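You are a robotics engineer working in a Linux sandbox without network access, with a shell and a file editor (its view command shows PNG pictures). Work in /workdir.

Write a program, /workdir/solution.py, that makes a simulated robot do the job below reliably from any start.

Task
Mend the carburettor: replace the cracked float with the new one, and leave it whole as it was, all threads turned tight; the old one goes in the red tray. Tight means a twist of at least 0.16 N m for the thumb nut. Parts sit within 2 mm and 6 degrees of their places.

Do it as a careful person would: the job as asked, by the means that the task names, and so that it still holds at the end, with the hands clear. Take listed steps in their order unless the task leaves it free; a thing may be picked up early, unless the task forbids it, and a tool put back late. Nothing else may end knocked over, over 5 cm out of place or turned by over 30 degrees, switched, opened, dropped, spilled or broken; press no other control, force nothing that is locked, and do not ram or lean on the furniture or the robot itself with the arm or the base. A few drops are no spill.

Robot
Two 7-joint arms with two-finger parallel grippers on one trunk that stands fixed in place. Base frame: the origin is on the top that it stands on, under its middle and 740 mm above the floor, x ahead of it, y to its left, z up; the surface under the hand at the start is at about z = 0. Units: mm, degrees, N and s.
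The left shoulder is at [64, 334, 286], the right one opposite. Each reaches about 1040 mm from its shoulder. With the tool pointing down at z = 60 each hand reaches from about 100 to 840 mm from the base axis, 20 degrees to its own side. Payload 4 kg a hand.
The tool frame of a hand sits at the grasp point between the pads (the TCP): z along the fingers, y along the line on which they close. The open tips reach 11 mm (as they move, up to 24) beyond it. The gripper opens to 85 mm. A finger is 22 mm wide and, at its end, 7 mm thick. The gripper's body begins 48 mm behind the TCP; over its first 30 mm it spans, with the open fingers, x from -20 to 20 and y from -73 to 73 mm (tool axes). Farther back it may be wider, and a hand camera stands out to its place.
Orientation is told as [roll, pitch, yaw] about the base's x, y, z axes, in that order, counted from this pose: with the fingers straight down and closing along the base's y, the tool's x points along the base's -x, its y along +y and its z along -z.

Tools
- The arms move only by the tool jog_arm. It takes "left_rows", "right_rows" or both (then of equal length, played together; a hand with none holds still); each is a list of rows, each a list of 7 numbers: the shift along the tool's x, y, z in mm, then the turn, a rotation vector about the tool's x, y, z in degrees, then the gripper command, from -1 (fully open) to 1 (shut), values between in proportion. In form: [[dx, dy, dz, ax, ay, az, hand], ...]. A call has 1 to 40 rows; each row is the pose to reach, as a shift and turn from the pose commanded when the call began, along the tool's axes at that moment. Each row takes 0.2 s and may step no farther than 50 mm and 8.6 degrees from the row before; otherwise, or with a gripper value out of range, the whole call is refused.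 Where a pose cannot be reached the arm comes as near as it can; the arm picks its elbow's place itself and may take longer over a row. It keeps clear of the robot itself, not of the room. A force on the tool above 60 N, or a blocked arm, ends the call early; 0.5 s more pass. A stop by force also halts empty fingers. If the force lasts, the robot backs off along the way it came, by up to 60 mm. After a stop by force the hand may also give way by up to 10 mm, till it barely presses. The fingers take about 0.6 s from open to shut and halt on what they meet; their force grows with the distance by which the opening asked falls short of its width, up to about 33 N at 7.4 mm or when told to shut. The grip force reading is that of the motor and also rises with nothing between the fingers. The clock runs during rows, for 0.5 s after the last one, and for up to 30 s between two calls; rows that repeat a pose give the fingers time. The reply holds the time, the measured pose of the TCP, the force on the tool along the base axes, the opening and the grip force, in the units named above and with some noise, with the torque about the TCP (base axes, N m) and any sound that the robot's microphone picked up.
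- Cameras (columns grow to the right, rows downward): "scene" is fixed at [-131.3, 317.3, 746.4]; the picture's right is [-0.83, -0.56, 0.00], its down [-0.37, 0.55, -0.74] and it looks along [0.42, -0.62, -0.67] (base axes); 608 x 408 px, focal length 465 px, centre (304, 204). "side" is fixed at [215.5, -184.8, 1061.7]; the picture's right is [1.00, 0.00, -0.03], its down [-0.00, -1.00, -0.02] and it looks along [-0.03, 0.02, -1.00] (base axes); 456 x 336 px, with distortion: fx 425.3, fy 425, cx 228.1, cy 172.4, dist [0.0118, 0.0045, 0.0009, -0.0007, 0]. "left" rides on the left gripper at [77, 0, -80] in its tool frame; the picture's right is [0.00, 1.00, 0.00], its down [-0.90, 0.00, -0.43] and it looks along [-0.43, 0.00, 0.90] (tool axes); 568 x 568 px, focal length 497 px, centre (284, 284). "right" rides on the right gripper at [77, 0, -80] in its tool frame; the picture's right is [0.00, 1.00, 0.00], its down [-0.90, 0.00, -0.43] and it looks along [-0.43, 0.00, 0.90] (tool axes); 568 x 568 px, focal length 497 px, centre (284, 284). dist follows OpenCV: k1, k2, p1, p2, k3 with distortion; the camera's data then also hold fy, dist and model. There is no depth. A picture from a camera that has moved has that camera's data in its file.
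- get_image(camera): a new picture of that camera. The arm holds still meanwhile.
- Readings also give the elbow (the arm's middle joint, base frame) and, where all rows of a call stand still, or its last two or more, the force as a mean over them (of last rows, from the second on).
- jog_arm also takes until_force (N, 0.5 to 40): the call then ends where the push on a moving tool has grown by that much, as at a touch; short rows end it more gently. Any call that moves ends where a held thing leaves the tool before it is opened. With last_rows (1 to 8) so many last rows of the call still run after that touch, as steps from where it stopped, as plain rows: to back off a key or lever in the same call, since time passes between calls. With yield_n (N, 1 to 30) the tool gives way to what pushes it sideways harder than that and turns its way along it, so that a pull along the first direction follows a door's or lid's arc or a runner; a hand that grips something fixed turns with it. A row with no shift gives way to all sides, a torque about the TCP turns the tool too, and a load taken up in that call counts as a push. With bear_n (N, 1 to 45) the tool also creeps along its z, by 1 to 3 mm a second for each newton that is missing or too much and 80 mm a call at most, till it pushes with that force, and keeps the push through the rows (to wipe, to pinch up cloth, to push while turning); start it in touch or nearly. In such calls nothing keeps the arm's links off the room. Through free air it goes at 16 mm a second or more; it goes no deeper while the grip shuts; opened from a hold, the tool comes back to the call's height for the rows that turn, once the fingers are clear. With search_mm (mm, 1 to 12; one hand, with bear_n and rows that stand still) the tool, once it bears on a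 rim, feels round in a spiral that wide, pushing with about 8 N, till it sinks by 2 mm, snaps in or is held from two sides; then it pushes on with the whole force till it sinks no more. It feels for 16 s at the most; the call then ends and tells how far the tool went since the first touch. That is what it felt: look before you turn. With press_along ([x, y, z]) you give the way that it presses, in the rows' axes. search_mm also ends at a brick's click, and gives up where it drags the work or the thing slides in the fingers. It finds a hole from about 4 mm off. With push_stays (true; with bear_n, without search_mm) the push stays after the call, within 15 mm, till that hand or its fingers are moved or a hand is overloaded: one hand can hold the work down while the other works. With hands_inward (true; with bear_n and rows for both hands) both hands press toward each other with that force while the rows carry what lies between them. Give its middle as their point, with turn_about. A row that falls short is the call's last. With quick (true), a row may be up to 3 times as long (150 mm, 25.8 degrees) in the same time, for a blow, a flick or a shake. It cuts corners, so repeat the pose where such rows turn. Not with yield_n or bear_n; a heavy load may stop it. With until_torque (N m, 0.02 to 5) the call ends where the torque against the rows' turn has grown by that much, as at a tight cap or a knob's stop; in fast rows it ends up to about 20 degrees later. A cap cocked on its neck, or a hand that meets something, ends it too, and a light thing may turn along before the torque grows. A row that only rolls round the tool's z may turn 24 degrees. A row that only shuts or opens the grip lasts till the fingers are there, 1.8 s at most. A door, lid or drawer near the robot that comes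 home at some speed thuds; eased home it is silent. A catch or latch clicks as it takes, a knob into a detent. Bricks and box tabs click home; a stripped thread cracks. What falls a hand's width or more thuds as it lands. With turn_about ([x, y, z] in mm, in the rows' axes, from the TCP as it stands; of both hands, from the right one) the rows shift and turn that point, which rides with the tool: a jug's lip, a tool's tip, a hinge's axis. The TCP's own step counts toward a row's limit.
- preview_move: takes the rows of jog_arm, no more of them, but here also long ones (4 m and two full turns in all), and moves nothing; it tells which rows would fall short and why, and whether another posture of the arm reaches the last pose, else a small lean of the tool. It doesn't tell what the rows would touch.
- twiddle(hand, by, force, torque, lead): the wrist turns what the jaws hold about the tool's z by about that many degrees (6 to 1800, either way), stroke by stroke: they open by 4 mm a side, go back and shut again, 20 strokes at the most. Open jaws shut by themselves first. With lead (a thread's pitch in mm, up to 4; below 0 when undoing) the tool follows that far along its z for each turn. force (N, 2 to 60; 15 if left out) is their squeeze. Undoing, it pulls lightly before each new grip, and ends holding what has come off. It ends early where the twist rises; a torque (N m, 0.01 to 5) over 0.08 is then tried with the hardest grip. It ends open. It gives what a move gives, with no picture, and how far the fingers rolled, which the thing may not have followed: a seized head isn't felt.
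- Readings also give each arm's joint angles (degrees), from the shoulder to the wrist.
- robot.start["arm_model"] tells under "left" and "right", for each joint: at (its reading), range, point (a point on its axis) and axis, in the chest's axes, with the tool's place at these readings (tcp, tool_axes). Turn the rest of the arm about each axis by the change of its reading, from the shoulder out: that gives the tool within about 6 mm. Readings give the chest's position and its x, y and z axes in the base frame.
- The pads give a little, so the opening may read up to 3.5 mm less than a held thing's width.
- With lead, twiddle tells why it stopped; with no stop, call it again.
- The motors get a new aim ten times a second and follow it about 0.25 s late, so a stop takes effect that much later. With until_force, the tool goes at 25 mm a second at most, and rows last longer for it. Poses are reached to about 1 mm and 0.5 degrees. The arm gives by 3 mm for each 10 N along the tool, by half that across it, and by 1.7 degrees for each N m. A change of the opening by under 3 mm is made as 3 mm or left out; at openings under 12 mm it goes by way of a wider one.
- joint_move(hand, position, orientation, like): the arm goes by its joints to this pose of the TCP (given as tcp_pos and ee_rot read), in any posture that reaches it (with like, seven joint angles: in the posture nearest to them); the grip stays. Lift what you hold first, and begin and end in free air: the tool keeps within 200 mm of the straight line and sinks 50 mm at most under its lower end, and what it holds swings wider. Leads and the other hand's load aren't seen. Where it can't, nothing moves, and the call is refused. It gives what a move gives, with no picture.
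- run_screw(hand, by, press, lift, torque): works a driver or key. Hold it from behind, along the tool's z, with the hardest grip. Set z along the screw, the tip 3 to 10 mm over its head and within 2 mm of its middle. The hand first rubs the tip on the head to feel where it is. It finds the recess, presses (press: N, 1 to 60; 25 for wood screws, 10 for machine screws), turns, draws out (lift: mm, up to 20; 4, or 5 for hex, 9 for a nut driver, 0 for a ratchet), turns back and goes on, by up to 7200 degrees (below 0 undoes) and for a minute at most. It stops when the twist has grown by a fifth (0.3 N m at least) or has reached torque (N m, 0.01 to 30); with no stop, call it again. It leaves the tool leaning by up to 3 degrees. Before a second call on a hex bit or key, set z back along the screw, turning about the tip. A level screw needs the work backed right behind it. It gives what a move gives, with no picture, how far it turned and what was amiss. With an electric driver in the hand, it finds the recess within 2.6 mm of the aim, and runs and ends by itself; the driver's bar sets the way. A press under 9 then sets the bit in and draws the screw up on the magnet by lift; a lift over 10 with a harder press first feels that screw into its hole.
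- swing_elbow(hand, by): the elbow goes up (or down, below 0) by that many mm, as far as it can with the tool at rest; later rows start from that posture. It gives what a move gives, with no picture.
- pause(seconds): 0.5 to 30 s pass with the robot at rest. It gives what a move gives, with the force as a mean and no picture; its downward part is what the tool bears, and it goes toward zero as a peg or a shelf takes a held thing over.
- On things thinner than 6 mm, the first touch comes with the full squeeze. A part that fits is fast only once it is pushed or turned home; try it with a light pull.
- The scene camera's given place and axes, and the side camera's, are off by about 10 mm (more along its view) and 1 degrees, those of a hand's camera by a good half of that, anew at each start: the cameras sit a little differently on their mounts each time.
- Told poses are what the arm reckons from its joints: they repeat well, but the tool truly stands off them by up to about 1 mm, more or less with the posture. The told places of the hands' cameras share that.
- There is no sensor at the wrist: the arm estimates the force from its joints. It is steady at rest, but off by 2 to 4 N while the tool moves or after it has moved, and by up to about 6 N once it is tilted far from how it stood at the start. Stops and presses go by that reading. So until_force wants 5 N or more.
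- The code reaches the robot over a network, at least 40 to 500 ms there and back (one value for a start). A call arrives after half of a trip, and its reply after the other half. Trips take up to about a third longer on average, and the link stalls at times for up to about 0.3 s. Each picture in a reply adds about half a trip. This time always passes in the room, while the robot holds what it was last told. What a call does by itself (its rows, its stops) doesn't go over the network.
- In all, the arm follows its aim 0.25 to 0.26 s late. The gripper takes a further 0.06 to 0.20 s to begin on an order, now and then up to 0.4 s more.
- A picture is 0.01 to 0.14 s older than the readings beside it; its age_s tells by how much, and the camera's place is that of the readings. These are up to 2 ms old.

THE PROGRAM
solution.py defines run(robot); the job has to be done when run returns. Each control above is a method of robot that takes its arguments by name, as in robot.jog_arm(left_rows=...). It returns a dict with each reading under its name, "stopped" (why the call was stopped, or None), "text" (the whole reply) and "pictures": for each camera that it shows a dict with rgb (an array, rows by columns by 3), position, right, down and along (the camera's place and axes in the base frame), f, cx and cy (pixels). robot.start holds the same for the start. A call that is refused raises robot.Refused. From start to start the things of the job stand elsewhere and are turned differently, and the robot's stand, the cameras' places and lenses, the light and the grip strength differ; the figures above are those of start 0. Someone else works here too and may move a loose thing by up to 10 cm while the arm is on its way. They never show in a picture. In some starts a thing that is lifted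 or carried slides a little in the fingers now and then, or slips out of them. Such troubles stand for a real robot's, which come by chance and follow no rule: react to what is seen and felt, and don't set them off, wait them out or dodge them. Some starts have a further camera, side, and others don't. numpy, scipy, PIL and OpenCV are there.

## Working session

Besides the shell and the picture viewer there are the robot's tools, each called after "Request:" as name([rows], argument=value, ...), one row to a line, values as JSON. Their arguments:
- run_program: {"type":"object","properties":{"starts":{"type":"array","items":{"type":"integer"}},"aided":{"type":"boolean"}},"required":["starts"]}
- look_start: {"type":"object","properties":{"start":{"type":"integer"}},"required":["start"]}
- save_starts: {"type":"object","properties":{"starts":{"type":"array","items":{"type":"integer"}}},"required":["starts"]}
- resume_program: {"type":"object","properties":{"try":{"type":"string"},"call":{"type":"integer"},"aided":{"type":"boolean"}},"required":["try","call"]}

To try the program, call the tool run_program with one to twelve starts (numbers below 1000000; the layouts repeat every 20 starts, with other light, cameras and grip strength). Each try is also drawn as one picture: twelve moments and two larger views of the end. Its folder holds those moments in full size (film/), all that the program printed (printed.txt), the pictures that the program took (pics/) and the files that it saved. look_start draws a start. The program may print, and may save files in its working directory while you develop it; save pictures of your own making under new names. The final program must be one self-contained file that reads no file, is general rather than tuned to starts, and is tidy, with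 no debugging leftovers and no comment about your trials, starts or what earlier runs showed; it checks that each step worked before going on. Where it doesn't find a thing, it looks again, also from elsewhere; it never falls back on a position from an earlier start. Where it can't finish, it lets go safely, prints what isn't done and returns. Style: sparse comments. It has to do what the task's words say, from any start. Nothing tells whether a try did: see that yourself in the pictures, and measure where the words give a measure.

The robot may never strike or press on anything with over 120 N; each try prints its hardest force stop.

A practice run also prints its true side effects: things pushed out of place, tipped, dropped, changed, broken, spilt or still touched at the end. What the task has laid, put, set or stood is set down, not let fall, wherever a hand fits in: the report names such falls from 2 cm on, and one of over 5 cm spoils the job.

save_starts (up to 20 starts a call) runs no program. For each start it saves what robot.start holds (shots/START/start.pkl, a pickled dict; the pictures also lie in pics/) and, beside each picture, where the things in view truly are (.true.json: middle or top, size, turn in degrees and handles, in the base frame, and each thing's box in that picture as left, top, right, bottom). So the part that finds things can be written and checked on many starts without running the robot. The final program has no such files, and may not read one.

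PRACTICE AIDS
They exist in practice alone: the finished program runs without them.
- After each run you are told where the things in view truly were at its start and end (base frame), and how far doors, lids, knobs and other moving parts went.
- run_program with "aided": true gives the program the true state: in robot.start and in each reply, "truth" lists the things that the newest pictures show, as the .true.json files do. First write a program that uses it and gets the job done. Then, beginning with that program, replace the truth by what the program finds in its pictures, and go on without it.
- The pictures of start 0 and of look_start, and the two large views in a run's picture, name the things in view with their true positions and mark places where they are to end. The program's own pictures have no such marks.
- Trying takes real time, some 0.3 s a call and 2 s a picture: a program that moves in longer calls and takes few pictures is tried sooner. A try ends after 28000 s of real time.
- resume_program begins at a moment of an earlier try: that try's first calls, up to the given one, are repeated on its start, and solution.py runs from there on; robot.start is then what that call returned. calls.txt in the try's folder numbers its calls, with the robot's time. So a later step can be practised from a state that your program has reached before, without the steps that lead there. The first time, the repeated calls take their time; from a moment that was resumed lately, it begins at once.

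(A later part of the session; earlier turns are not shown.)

View /workdir/pics/m0.png

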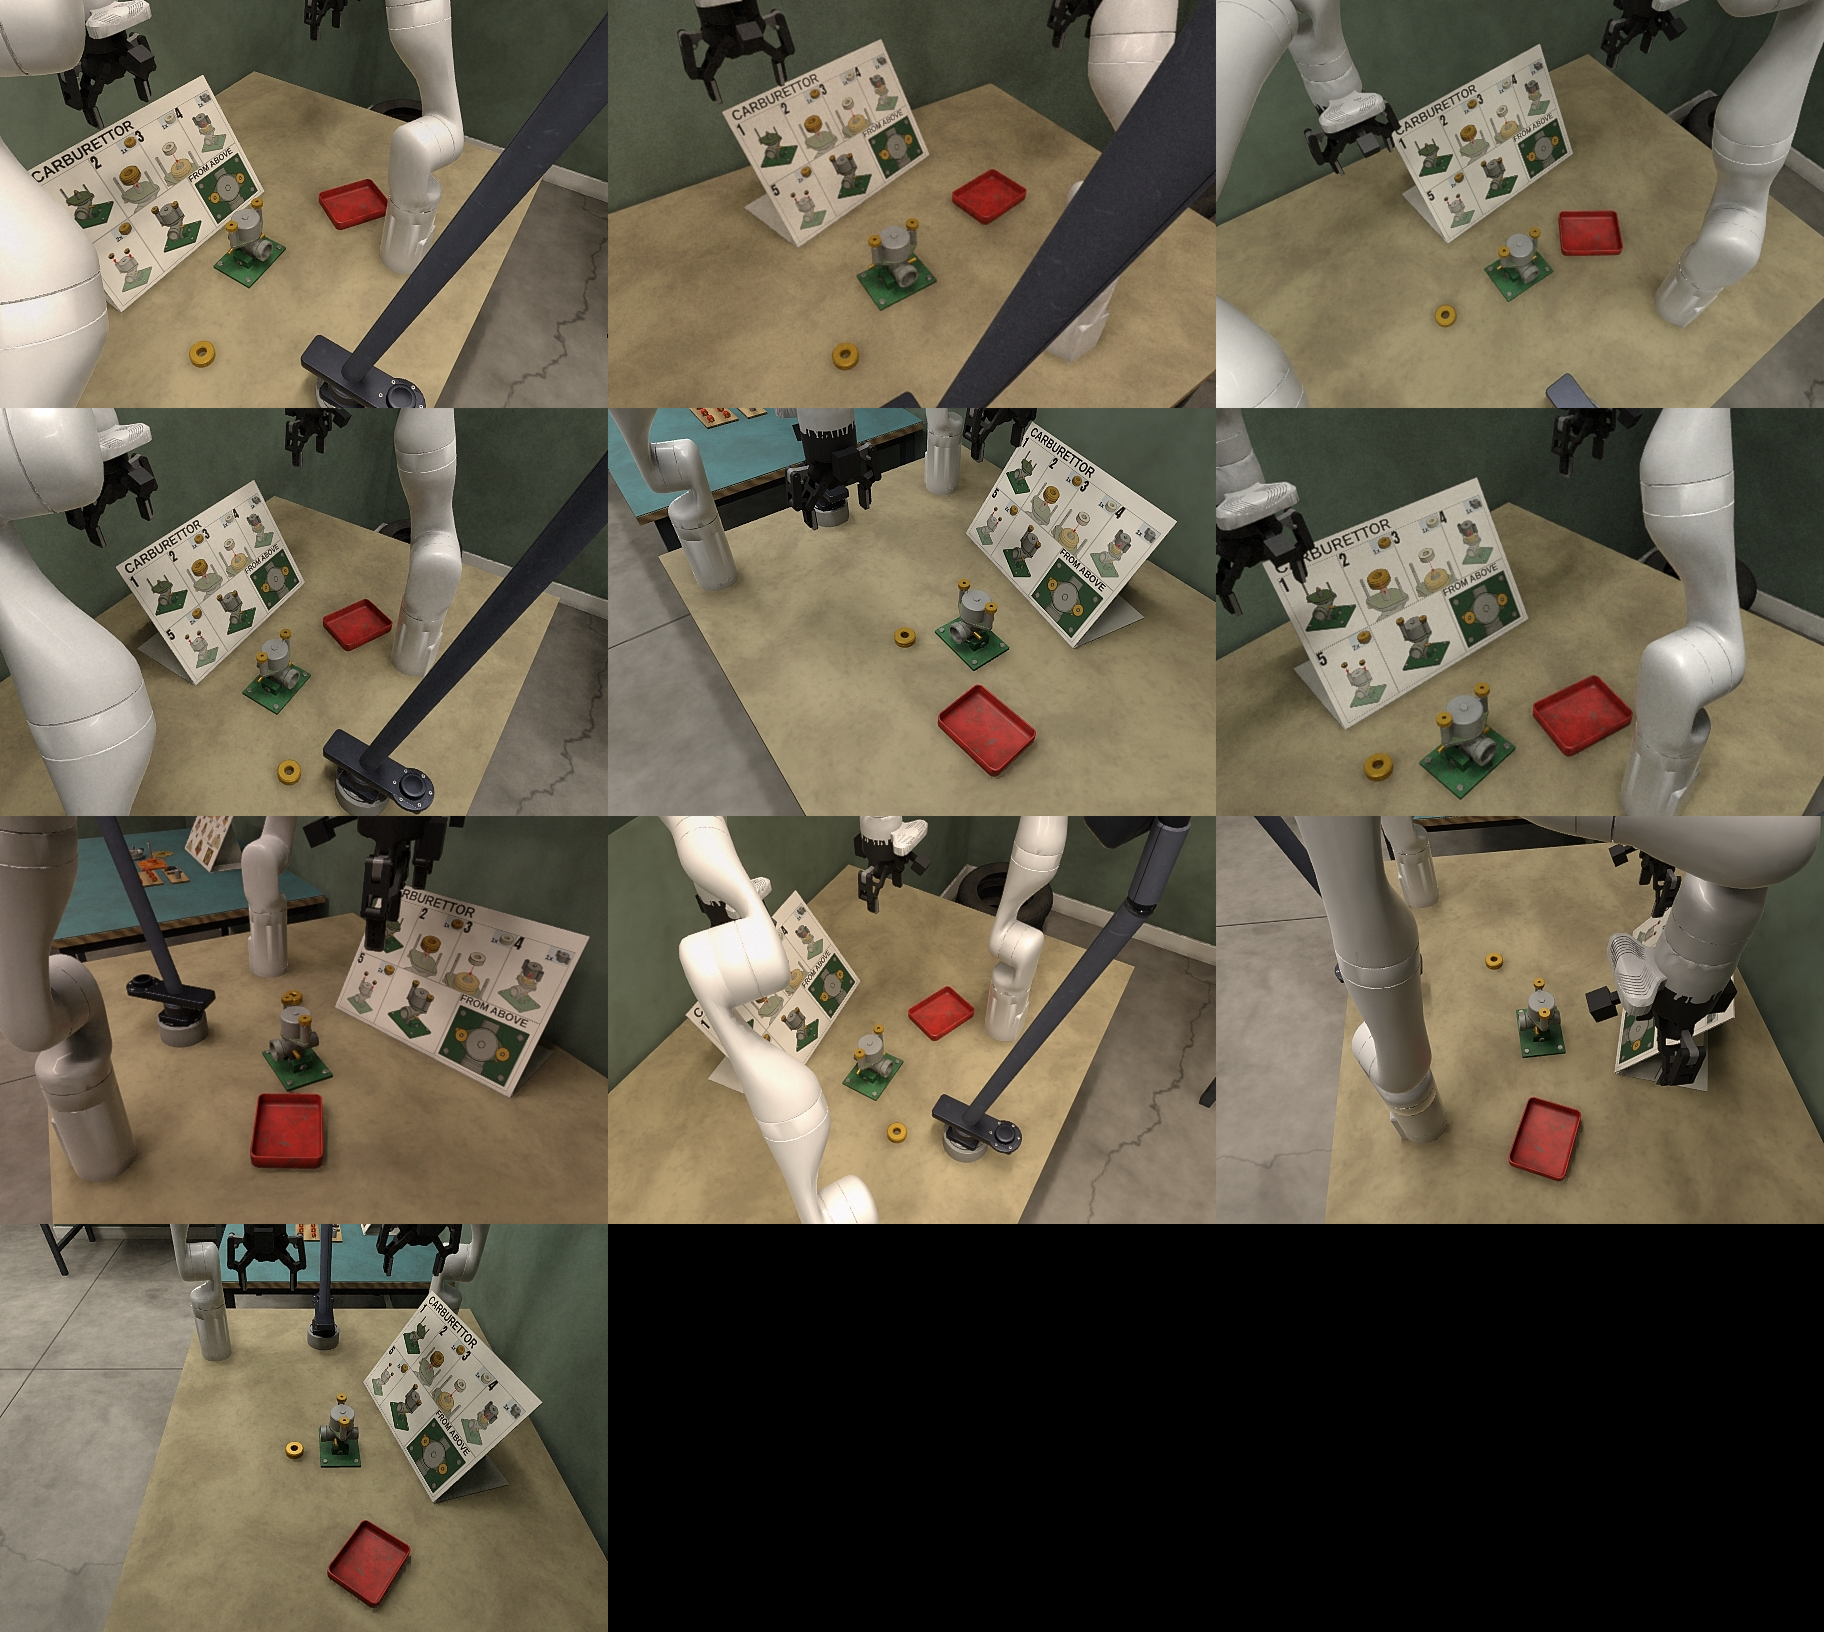

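View /workdir/pics/m1.png

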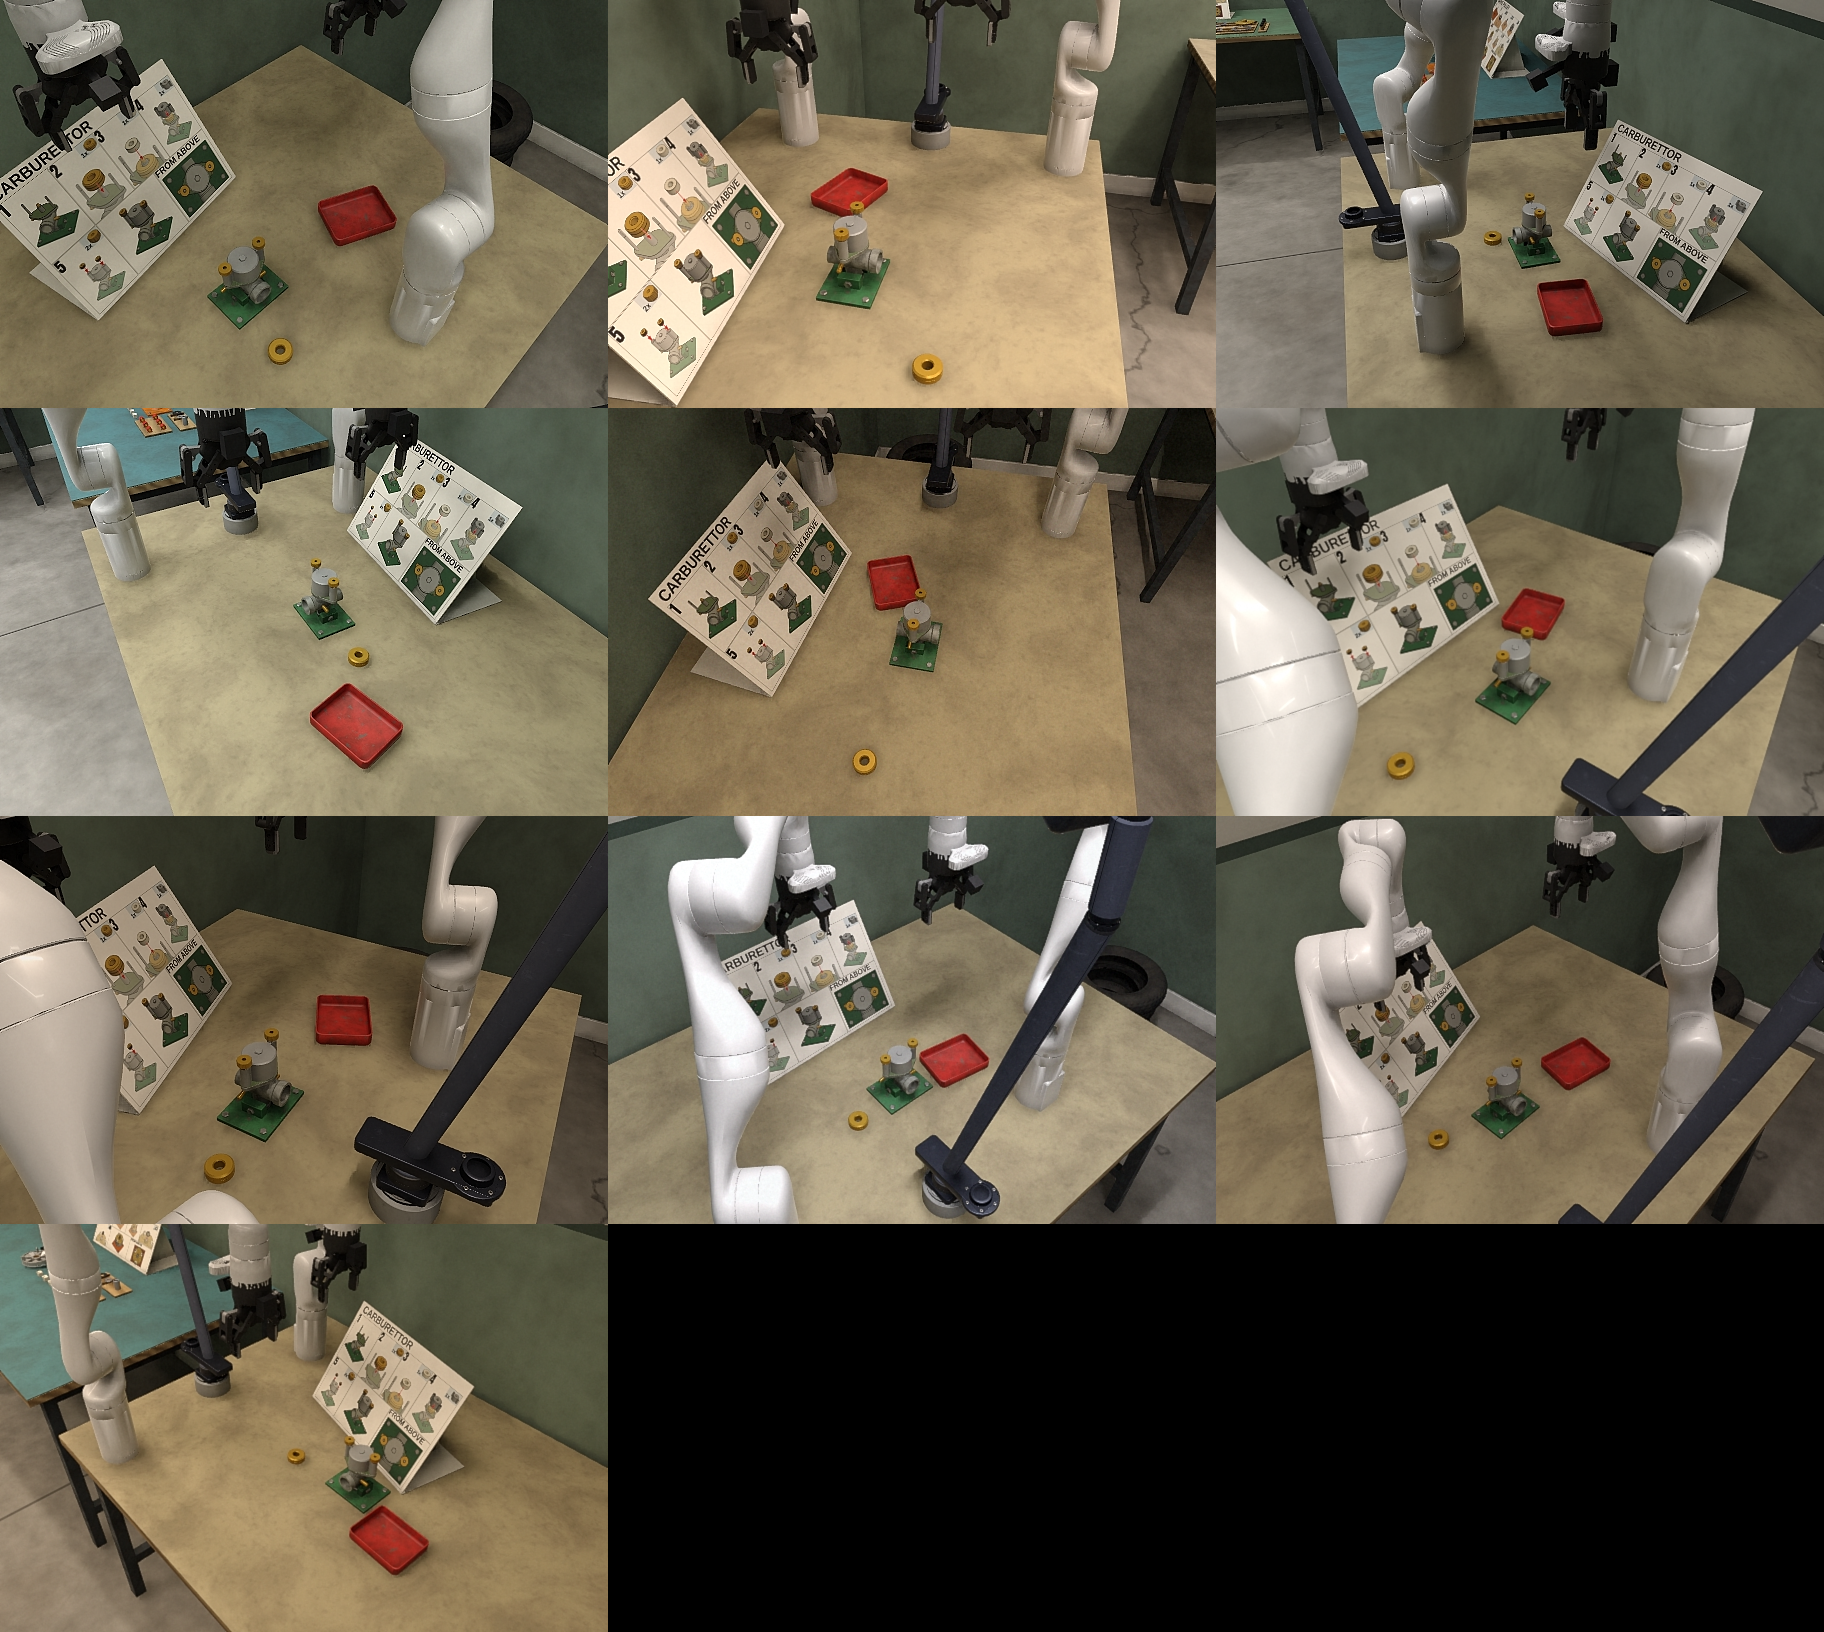

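```bash
cd /workdir; cat > m.py <<'E'
import cv2, numpy as np, sys
def montage(files,out,cols,size=None,labels=None):
    ims=[cv2.imread(f) if isinstance(f,str) else f for f in files]
    if size is None: size=(ims[0].shape[1],ims[0].shape[0])
    ims=[cv2.resize(i,size,interpolation=cv2.INTER_CUBIC if i.shape[1]<size[0] else cv2.INTER_AREA) for i in ims]
    if labels:
        for i,l in zip(ims,labels): cv2.putText(i,str(l),(4,16),0,0.5,(0,255,255),1)
    while len(ims)%cols: ims.append(np.zeros_like(ims[0]))
    cv2.imwrite(out,np.vstack([np.hstack(ims[r*cols:(r+1)*cols]) for r in range(len(ims)//cols)]))
if __name__=='__main__':
    montage(sys.argv[4:],sys.argv[1],int(sys.argv[2]),None if sys.argv[3]=='0' else tuple(map(int,sys.argv[3].split('x'))),[f.split('/')[-1] for f in sys.argv[4:]])
E
python3 -c "
from m import *
montage([f'shots/{s}/pics/000_side.png' for s in range(20)],'pics/side.png',4,(456,336),list(range(20)))
montage([f'shots/{s}/pics/000_left.png' for s in range(20)],'pics/left.png',5,(360,360),list(range(20)))
"
python3 - <<'E'
import pickle
for s in range(20):
    st=pickle.load(open(f'/workdir/shots/{s}/start.pkl','rb'))
    print(s,[(k,p['rgb'].shape[:2],round(p['f']),[round(x) for x in p['position']], 'dist' in p) for k,p in st['pictures'].items()], st['chest position'])
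print(st['pictures']['side'].keys())
E
```

```text
0 [('scene', (408, 608), 465, [-131, 317, 746], False), ('right', (568, 568), 497, [348, -600, 385], False), ('left', (568, 568), 497, [380, -51, 447], False), ('side', (336, 456), 425, [216, -185, 1062], True)] [-0.0, -0.0, 285.9]
1 [('scene', (408, 608), 480, [-198, 138, 716], False), ('right', (568, 568), 497, [350, -647, 401], False), ('left', (568, 568), 497, [382, -2, 472], False), ('side', (336, 456), 455, [-100, -218, 1320], True)] [0.1, -0.1, 285.9]
2 [('scene', (408, 608), 432, [-30, 161, 861], False), ('right', (568, 568), 497, [361, -449, 434], False), ('left', (568, 568), 497, [460, 83, 385], False), ('side', (336, 456), 455, [421, 164, 1300], True)] [-0.0, -0.1, 285.7]
3 [('scene', (408, 608), 451, [-125, 356, 786], False), ('right', (568, 568), 497, [352, -456, 427], False), ('left', (568, 568), 497, [382, 24, 483], False), ('side', (336, 456), 347, [-167, -217, 984], True)] [-0.1, -0.1, 285.8]
4 [('scene', (408, 608), 498, [1021, -461, 789], False), ('right', (568, 568), 497, [347, -179, 407], False), ('left', (568, 568), 497, [362, 137, 422], False), ('side', (336, 456), 430, [446, -378, 978], True)] [0.1, 0.1, 285.7]
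5 [('scene', (408, 608), 560, [-99, 161, 774], False), ('right', (568, 568), 497, [346, -599, 417], False), ('left', (568, 568), 497, [463, -66, 382], False), ('side', (336, 456), 455, [-129, -195, 1316], True)] [-0.0, 0.1, 285.7]
6 [('scene', (408, 608), 476, [525, -709, 606], False), ('right', (568, 568), 497, [351, -169, 449], False), ('left', (568, 568), 497, [358, 148, 419], False), ('side', (336, 456), 455, [10, -141, 1002], True)] [-0.0, -0.2, 285.8]
7 [('scene', (408, 608), 560, [-188, 525, 1113], False), ('right', (568, 568), 497, [234, -212, 486], False), ('left', (568, 568), 497, [379, 51, 482], False), ('side', (336, 456), 316, [-63, -182, 1000], True)] [0.1, -0.0, 285.8]
8 [('scene', (408, 608), 468, [221, -702, 886], False), ('right', (568, 568), 497, [335, -428, 473], False), ('left', (568, 568), 497, [464, -44, 359], False), ('side', (336, 456), 455, [363, 966, 645], True)] [0.0, 0.1, 285.7]
9 [('scene', (408, 608), 417, [1134, -72, 781], False), ('right', (568, 568), 497, [274, -137, 455], False), ('left', (568, 568), 497, [272, 141, 484], False), ('side', (336, 456), 367, [642, -336, 974], True)] [0.0, 0.0, 285.9]
10 [('scene', (408, 608), 508, [-93, 118, 881], False), ('right', (568, 568), 497, [358, -549, 398], False), ('left', (568, 568), 497, [380, -46, 488], False), ('side', (336, 456), 455, [-84, -409, 1347], True)] [0.1, -0.0, 285.6]
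11 [('scene', (408, 608), 540, [1232, 247, 644], False), ('right', (568, 568), 497, [346, -180, 387], False), ('left', (568, 568), 497, [279, 120, 456], False), ('side', (336, 456), 455, [570, 470, 1362], True)] [0.1, 0.1, 285.8]
12 [('scene', (408, 608), 560, [-11, -1149, 780], False), ('right', (568, 568), 497, [251, -323, 480], False), ('left', (568, 568), 497, [381, -30, 469], False), ('side', (336, 456), 338, [210, -151, 995], True)] [0.1, -0.1, 286.0]
13 [('scene', (408, 608), 462, [1126, -376, 753], False), ('right', (568, 568), 497, [355, -157, 435], False), ('left', (568, 568), 497, [360, 148, 404], False), ('side', (336, 456), 373, [553, -227, 1064], True)] [0.1, -0.0, 285.8]
14 [('scene', (408, 608), 452, [1007, 130, 817], False), ('right', (568, 568), 497, [342, -186, 455], False), ('left', (568, 568), 497, [274, 135, 473], False), ('side', (336, 456), 455, [674, 447, 1249], True)] [-0.2, -0.0, 285.8]
15 [('scene', (408, 608), 466, [-68, 364, 689], False), ('right', (568, 568), 497, [281, -515, 436], False), ('left', (568, 568), 497, [465, -16, 358], False), ('side', (336, 456), 385, [59, -183, 994], True)] [-0.2, 0.1, 285.9]
16 [('scene', (408, 608), 502, [-74, 451, 624], False), ('right', (568, 568), 497, [280, -288, 449], False), ('left', (568, 568), 497, [461, 81, 414], False), ('side', (336, 456), 372, [78, -127, 989], True)] [-0.0, 0.0, 285.7]
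17 [('scene', (408, 608), 560, [-368, 409, 1007], False), ('right', (568, 568), 497, [277, -293, 443], False), ('left', (568, 568), 497, [382, -13, 452], False), ('side', (336, 456), 342, [87, -199, 976], True)] [-0.1, -0.0, 285.9]
18 [('scene', (408, 608), 560, [-222, 428, 958], False), ('right', (568, 568), 497, [353, -414, 476], False), ('left', (568, 568), 497, [465, -40, 383], False), ('side', (336, 456), 455, [73, -166, 947], True)] [0.1, -0.1, 285.8]
19 [('scene', (408, 608), 560, [1112, -697, 984], False), ('right', (568, 568), 497, [281, -115, 450], False), ('left', (568, 568), 497, [279, 123, 480], False), ('side', (336, 456), 455, [584, -2, 1013], True)] [0.1, -0.0, 285.7]
dict_keys(['position', 'right', 'down', 'along', 'f', 'cx', 'cy', 'fy', 'dist', 'model', 'age_s', 'rgb'])
```

View /workdir/pics/side.png

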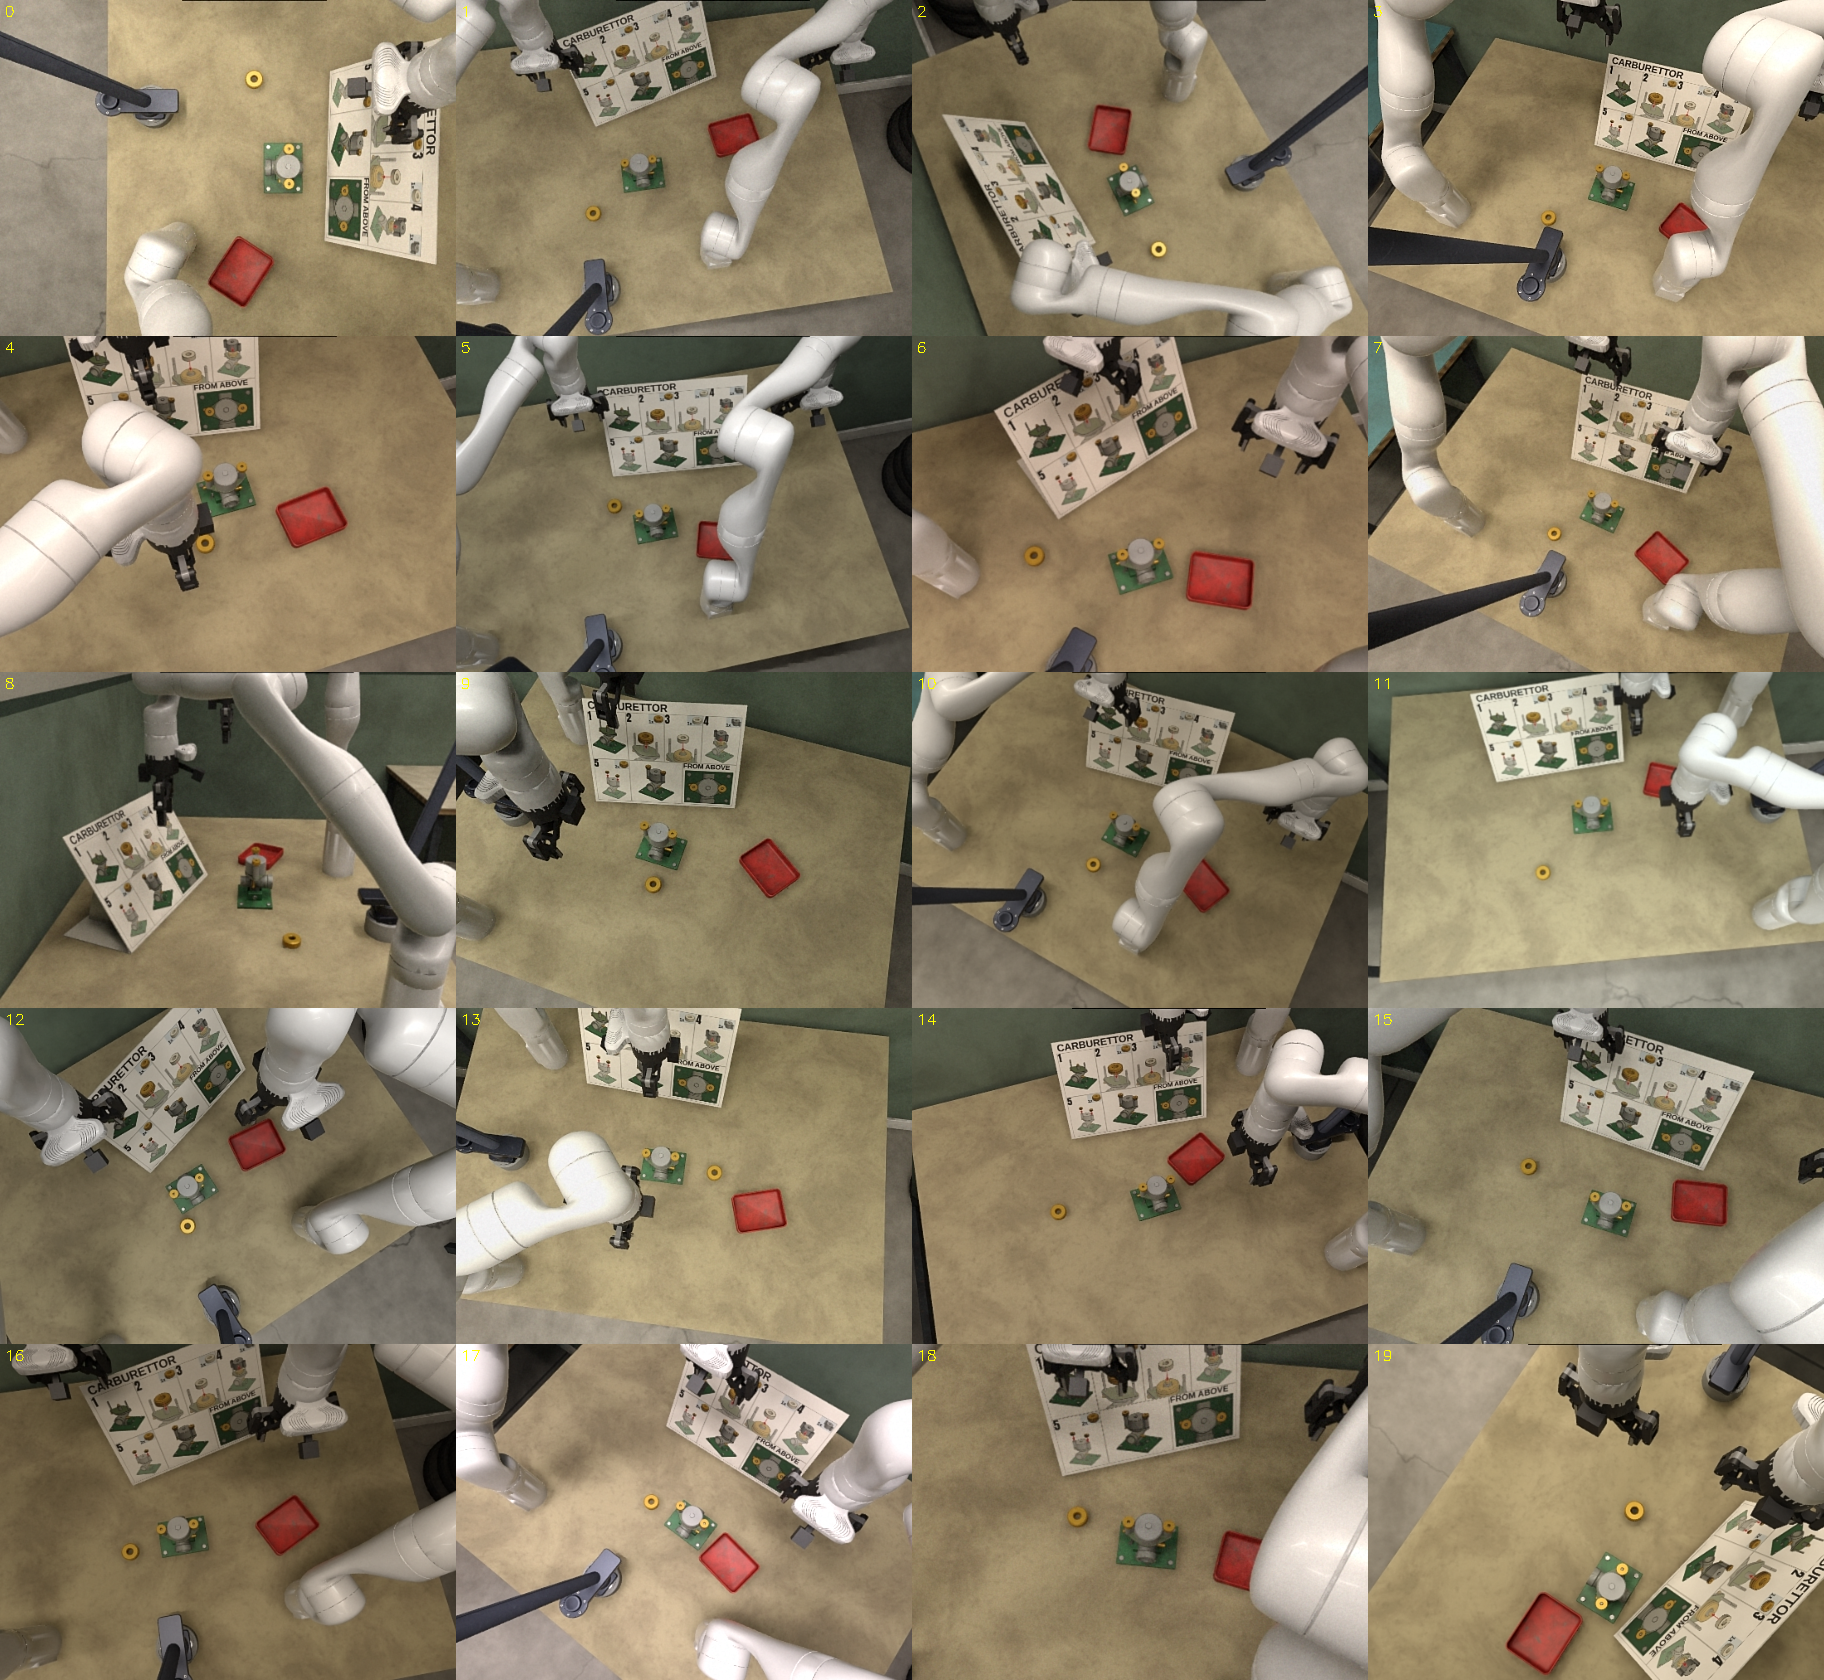

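View /workdir/pics/left.png

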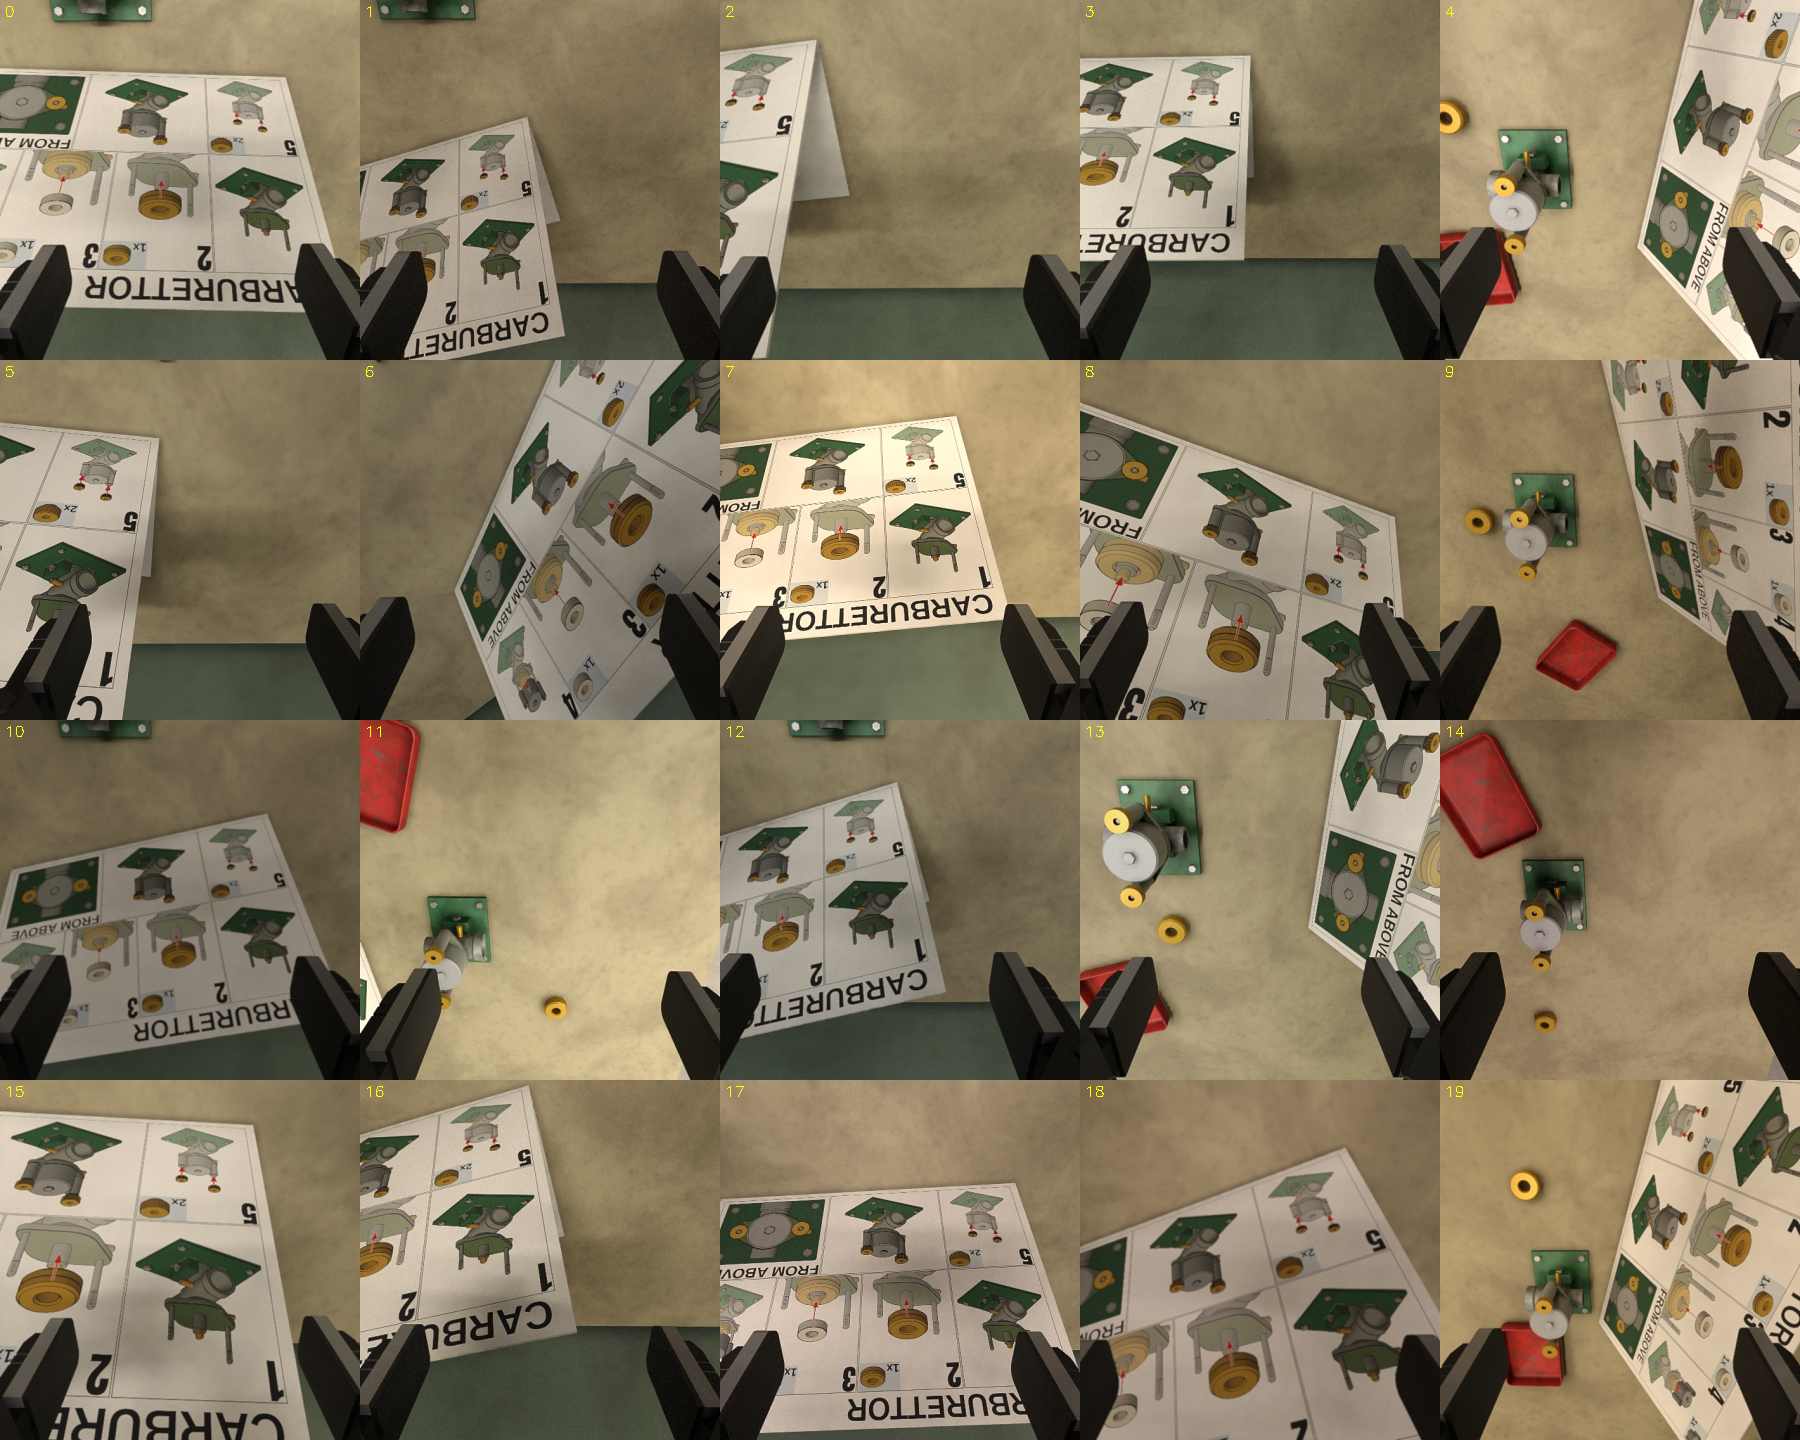

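```bash
cd /workdir; mkdir -p dev; cat > dev/base.py <<'E'
import numpy as np, cv2, json, pickle
from scipy.spatial.transform import Rotation as Rot
R0=np.diag([-1.,1,-1])
def rpy(r): return Rot.from_euler('xyz',r,degrees=True).as_matrix()@R0
def down(yaw): return rpy([0,0,yaw])
class Arm:
    def __init__(s,robot,side,shared):
        s.r=robot; s.side=side; s.sh=shared; s.g=-1.0
    def get(s,k): return s.sh['last'][s.side+'_'+k]
    @property
    def p(s): return np.array(s.get('tcp_pos'))
    @property
    def R(s): return rpy(s.get('ee_rot'))
    def call(s,name,**kw):
        o=getattr(s.r,name)(**kw); s.sh['last']=o; return o
    def jog(s,rows,**kw):
        return s.call('jog_arm',**{s.side+'_rows':[[float(x) for x in r] for r in rows]},**kw)
    def move(s,p=None,R=None,step=40,g=None,hold=0,astep=8,**kw):
        if g is not None: s.g=g
        p=s.p if p is None else np.array(p,float); R=s.R if R is None else R
        d=s.R.T@(p-s.p); a=Rot.from_matrix(s.R.T@R).as_rotvec(degrees=True)
        n=int(max(1,np.ceil(np.linalg.norm(d)/step),np.ceil(np.linalg.norm(a)/astep)))
        rows=[[*(d*k/n),*(a*k/n),s.g] for k in range(1,n+1)]
        rows+= [rows[-1]]*hold
        return s.jog(rows,**kw)
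    def grip(s,w,n=1):
        s.g=float(np.clip(1-2*w/85,-1,1)); return s.jog([[0,0,0,0,0,0,s.g]]*n)
    def show(s,tag=''):
        o=s.sh['last']
        print(tag,'t',o['t'],s.side,s.get('tcp_pos'),s.get('ee_rot'),'F',s.get('wrist_force'),'T',s.get('wrist_torque'),'w',s.get('width'),s.get('finger_force'),'J',s.get('joint angles'),'stop',o['stopped'])
    def pic(s,cam=None):
        cam=cam or s.side
        return s.call('get_image',camera=cam)['pictures'][cam]
def things(o,name):
    return [t for t in o['truth'] if t['name']==name]
def ptruth(o):
    t=o.get('truth')
    if isinstance(t,dict): t=t.get('things',t)
    for x in t or []: print('    ',x)
E
cat > dev/e1.py <<'E'
def run(robot):
    sh={'last':robot.start}
    print(robot.start['truth'])
    A=Arm(robot,'right',sh); L=Arm(robot,'left',sh)
    o=L.move([400,250,380]); print(o['text'],o['pictures'].keys())
    A.move([425,-600,400])
    A.move([420,-200,420]); A.show(); A.pic()
    A.move([440,-230,330]); A.show(); A.pic()
    A.move([320,-150,300]); A.show(); A.pic()
    A.move([320,-150,200]); A.show(); A.pic()
    A.move([300,-150,160]); A.show(); A.pic()
    A.move([320,-150,180],down(60)); A.show(); A.pic()
    A.move([320,-150,180],down(-60)); A.show(); A.pic()
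    A.move([320,-150,180],down(-120)); A.show(); A.pic()
    A.move([320,-150,220],down(0)); A.show()
    A.move([300,-150,130],rpy([0,-45,0])); A.show(); o=A.pic()
    ptruth(sh['last'])
    A.move([260,-150,220],down(0)); A.show()
    A.move([249,70,220],down(0)); A.show(); A.pic()
    A.move([249,70,60],down(0)); A.show(); A.pic()
    A.move([249,70,220],down(0)); A.show()
E
sed -i 's/A.move(\[300,-150,130\],rpy/A.move([270,-150,150],rpy/' dev/e1.py
cat dev/base.py dev/e1.py > solution.py
```

```text
(no output)
```

Request:
run_program(starts=[0], aided=true)

```text
start 0: the program crashed; ended at 8 s after 4 calls; force stops 0; side effects: none; picture: runs/002_start0/film.png
truly, at the start (base frame, mm): new float middle [249.0, 70.0, 9.0], turned 170.0 degrees; float chamber cover middle [320.0, -150.0, 104.0], turned -90.0 degrees; thumb nut middle [320.0, -112.0, 127.0], turned -90.0 degrees; thumb nut middle [320.0, -188.0, 127.0], turned -90.0 degrees; red tray top [216.0, -403.0, 4.0], turned -123.0 degrees; leaflet middle [526.0, -123.0, 133.0], turned -92.0 degrees; red tray middle [216.0, -403.0, 14.0], turned -123.0 degrees
truly, at the end (base frame, mm): new float middle [249.0, 70.0, 9.0], turned 170.0 degrees; float chamber cover middle [320.0, -150.0, 104.0], turned -90.0 degrees; thumb nut middle [320.0, -112.0, 127.0], turned -90.0 degrees; thumb nut middle [320.0, -188.0, 127.0], turned -90.0 degrees; red tray top [216.0, -403.0, 4.0], turned -123.0 degrees; leaflet middle [526.0, -123.0, 133.0], turned -92.0 degrees
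t chamber cover', 'centre': [320.0, -150.0, 104.0], 'size': [92.0, 56.0, 40.0], 'yaw': -90.0, 'tilt': 0, 'foot_top_z': [84.0, 124.0]}, {'name': 'thumb nut', 'centre': [320.0, -112.0, 127.0], 'size': [23.0, 23.0, 14.0], 'yaw': -90.0, 'tilt': 0, 'foot_top_z': [120.0, 134.0]}, {'name': 'thumb nut', 'centre': [320.0, -188.0, 127.0], 'size': [23.0, 23.0, 14.0], 'yaw': -90.0, 'tilt': 0, 'foot_top_z': [120.0, 134.0]}, {'name': 'red tray', 'top': [216.0, -403.0, 4.0], 'size': [132.0, 102.0], 'yaw': -123.0}, {'name': 'leaflet', 'centre': [526.0, -123.0, 133.0], 'size': [420.0, 193.0, 265.0], 'yaw': -92.0, 'tilt': 0, 'foot_top_z': [0.0, 265.0]}, {'name': 'red tray', 'centre': [216.0, -403.0, 14.0], 'size': [140.0, 110.0, 28.0], 'yaw': -123.0, 'tilt': 0, 'foot_top_z': [0.0, 28.0]}]
t: 2.9
left_tcp_pos: [400.5, 249.5, 380.4]
left_ee_rot: [0.0, 0.2, 0.0]
left_wrist_force: [1.9, 0.4, 0.8]
left_wrist_torque: [-0.08, 0.17, 0.05]
left_width: 85.3
left_finger_force: 0.1
left_joint angles: [23.0, 4.8, 11.1, 88.0, -1.0, 87.4, 168.2]
left_elbow: [96.2, 321.1, 705.1]
right_tcp_pos: [425.5, -600.3, 305.6]
right_ee_rot: [0.0, 0.0, 0.0]
right_wrist_force: [1.1, 0.4, -0.7]
right_wrist_torque: [0.02, 0.17, -0.03]
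right_width: 85.3
right_finger_force: 0.0
right_joint angles: [-23.1, 20.7, 19.8, 82.0, -7.0, 78.5, -136.8]
right_elbow: [196.0, -394.1, 679.1]
left joints allow a turn about the tool's z of: [0.0, -340.0]
chest position: [-0.0, -0.0, 285.9]
chest axes: [[1.0, 0.0, 0.0], [0.0, 1.0, 0.0], [0.0, 0.0, 1.0]] dict_keys([])
 t 8.4 right [419.3, -201.2, 420.8] [0.0, 0.0, 0.0] F [1.3, 0.2, 0.7] T [0.07, 0.16, 0.09] w 85.3 0.0 J [75.4, 20.9, 84.5, 76.9, -21.2, 100.3, -175.2] stop None
Traceback (most recent call last):
  File "solution.py", line 47, in run
    A.move([440,-230,330]); A.show(); A.pic()
    ~~~~~~^^^^^^^^^^^^^^^^
  File "solution.py", line 20, in move
    p=s.p if p is None else np.array(p,float); R=s.R if R is None else R
                                                 ^^^
  File "solution.py", line 13, in R
    def R(s): return rpy(s.get('ee_rot'))
                         ~~~~~^^^^^^^^^^
  File "solution.py", line 9, in get
    def get(s,k): return s.sh['last'][s.side+'_'+k]
                         ~~~~~~~~~~~~^^^^^^^^^^^^^^
KeyError: 'right_ee_rot'
```

```bash
cd /workdir; python3 - <<'E'
s=open('dev/base.py').read()
s=s.replace("o=getattr(s.r,name)(**kw); s.sh['last']=o; return o","o=getattr(s.r,name)(**kw); s.sh['last']={**s.sh['last'],**o}; return o")
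open('dev/base.py','w').write(s)
E
cat > dev/e1.py <<'E'
def run(robot):
    sh={'last':robot.start}
    A=Arm(robot,'right',sh); L=Arm(robot,'left',sh)
    o=L.move([450,250,380]); print(o.keys())
    A.move([425,-600,400])
    A.move([420,-230,420],down(10)); A.show(); A.pic(); print(sh['last']['text'])
    A.move([440,-230,330],down(10)); A.show(); A.pic()
    A.move([320,-150,300],down(60)); A.show(); A.pic()
    A.move([320,-150,200]); A.show(); A.pic()
    A.move([320,-150,160],down(90)); A.show(); A.pic()
    A.move([320,-150,160],down(135)); A.show(); A.pic()
    A.move([320,-150,160],down(180)); A.show(); A.pic()
    A.move([320,-150,160],down(-90)); A.show(); A.pic()
    A.move([320,-150,220],down(180)); A.show()
    A.move([320,-150,220],down(90)); A.show()
    A.move([300,-200,170],Rot.from_euler('z',60,degrees=True).as_matrix()@rpy([0,-35,0])); A.show(); o=A.pic()
    ptruth(sh['last'])
    A.move([260,-150,220],down(90)); A.show()
    A.move([249,70,220],down(90)); A.show(); A.pic()
    A.move([249,70,50],down(90)); A.show(); A.pic()
    o=A.move([249,70,220],down(90)); A.show(); print(o['text'])
    print(robot.preview_move(right_rows=[[0,0,0,0,0,300,-1]]))
    print(robot.preview_move(right_rows=[[0,0,0,0,0,-200,-1]]))
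    print(robot.preview_move(right_rows=[[0,900,0,0,0,0,-1]]))
E
cat dev/base.py dev/e1.py > solution.py
```

```text
(no output)
```

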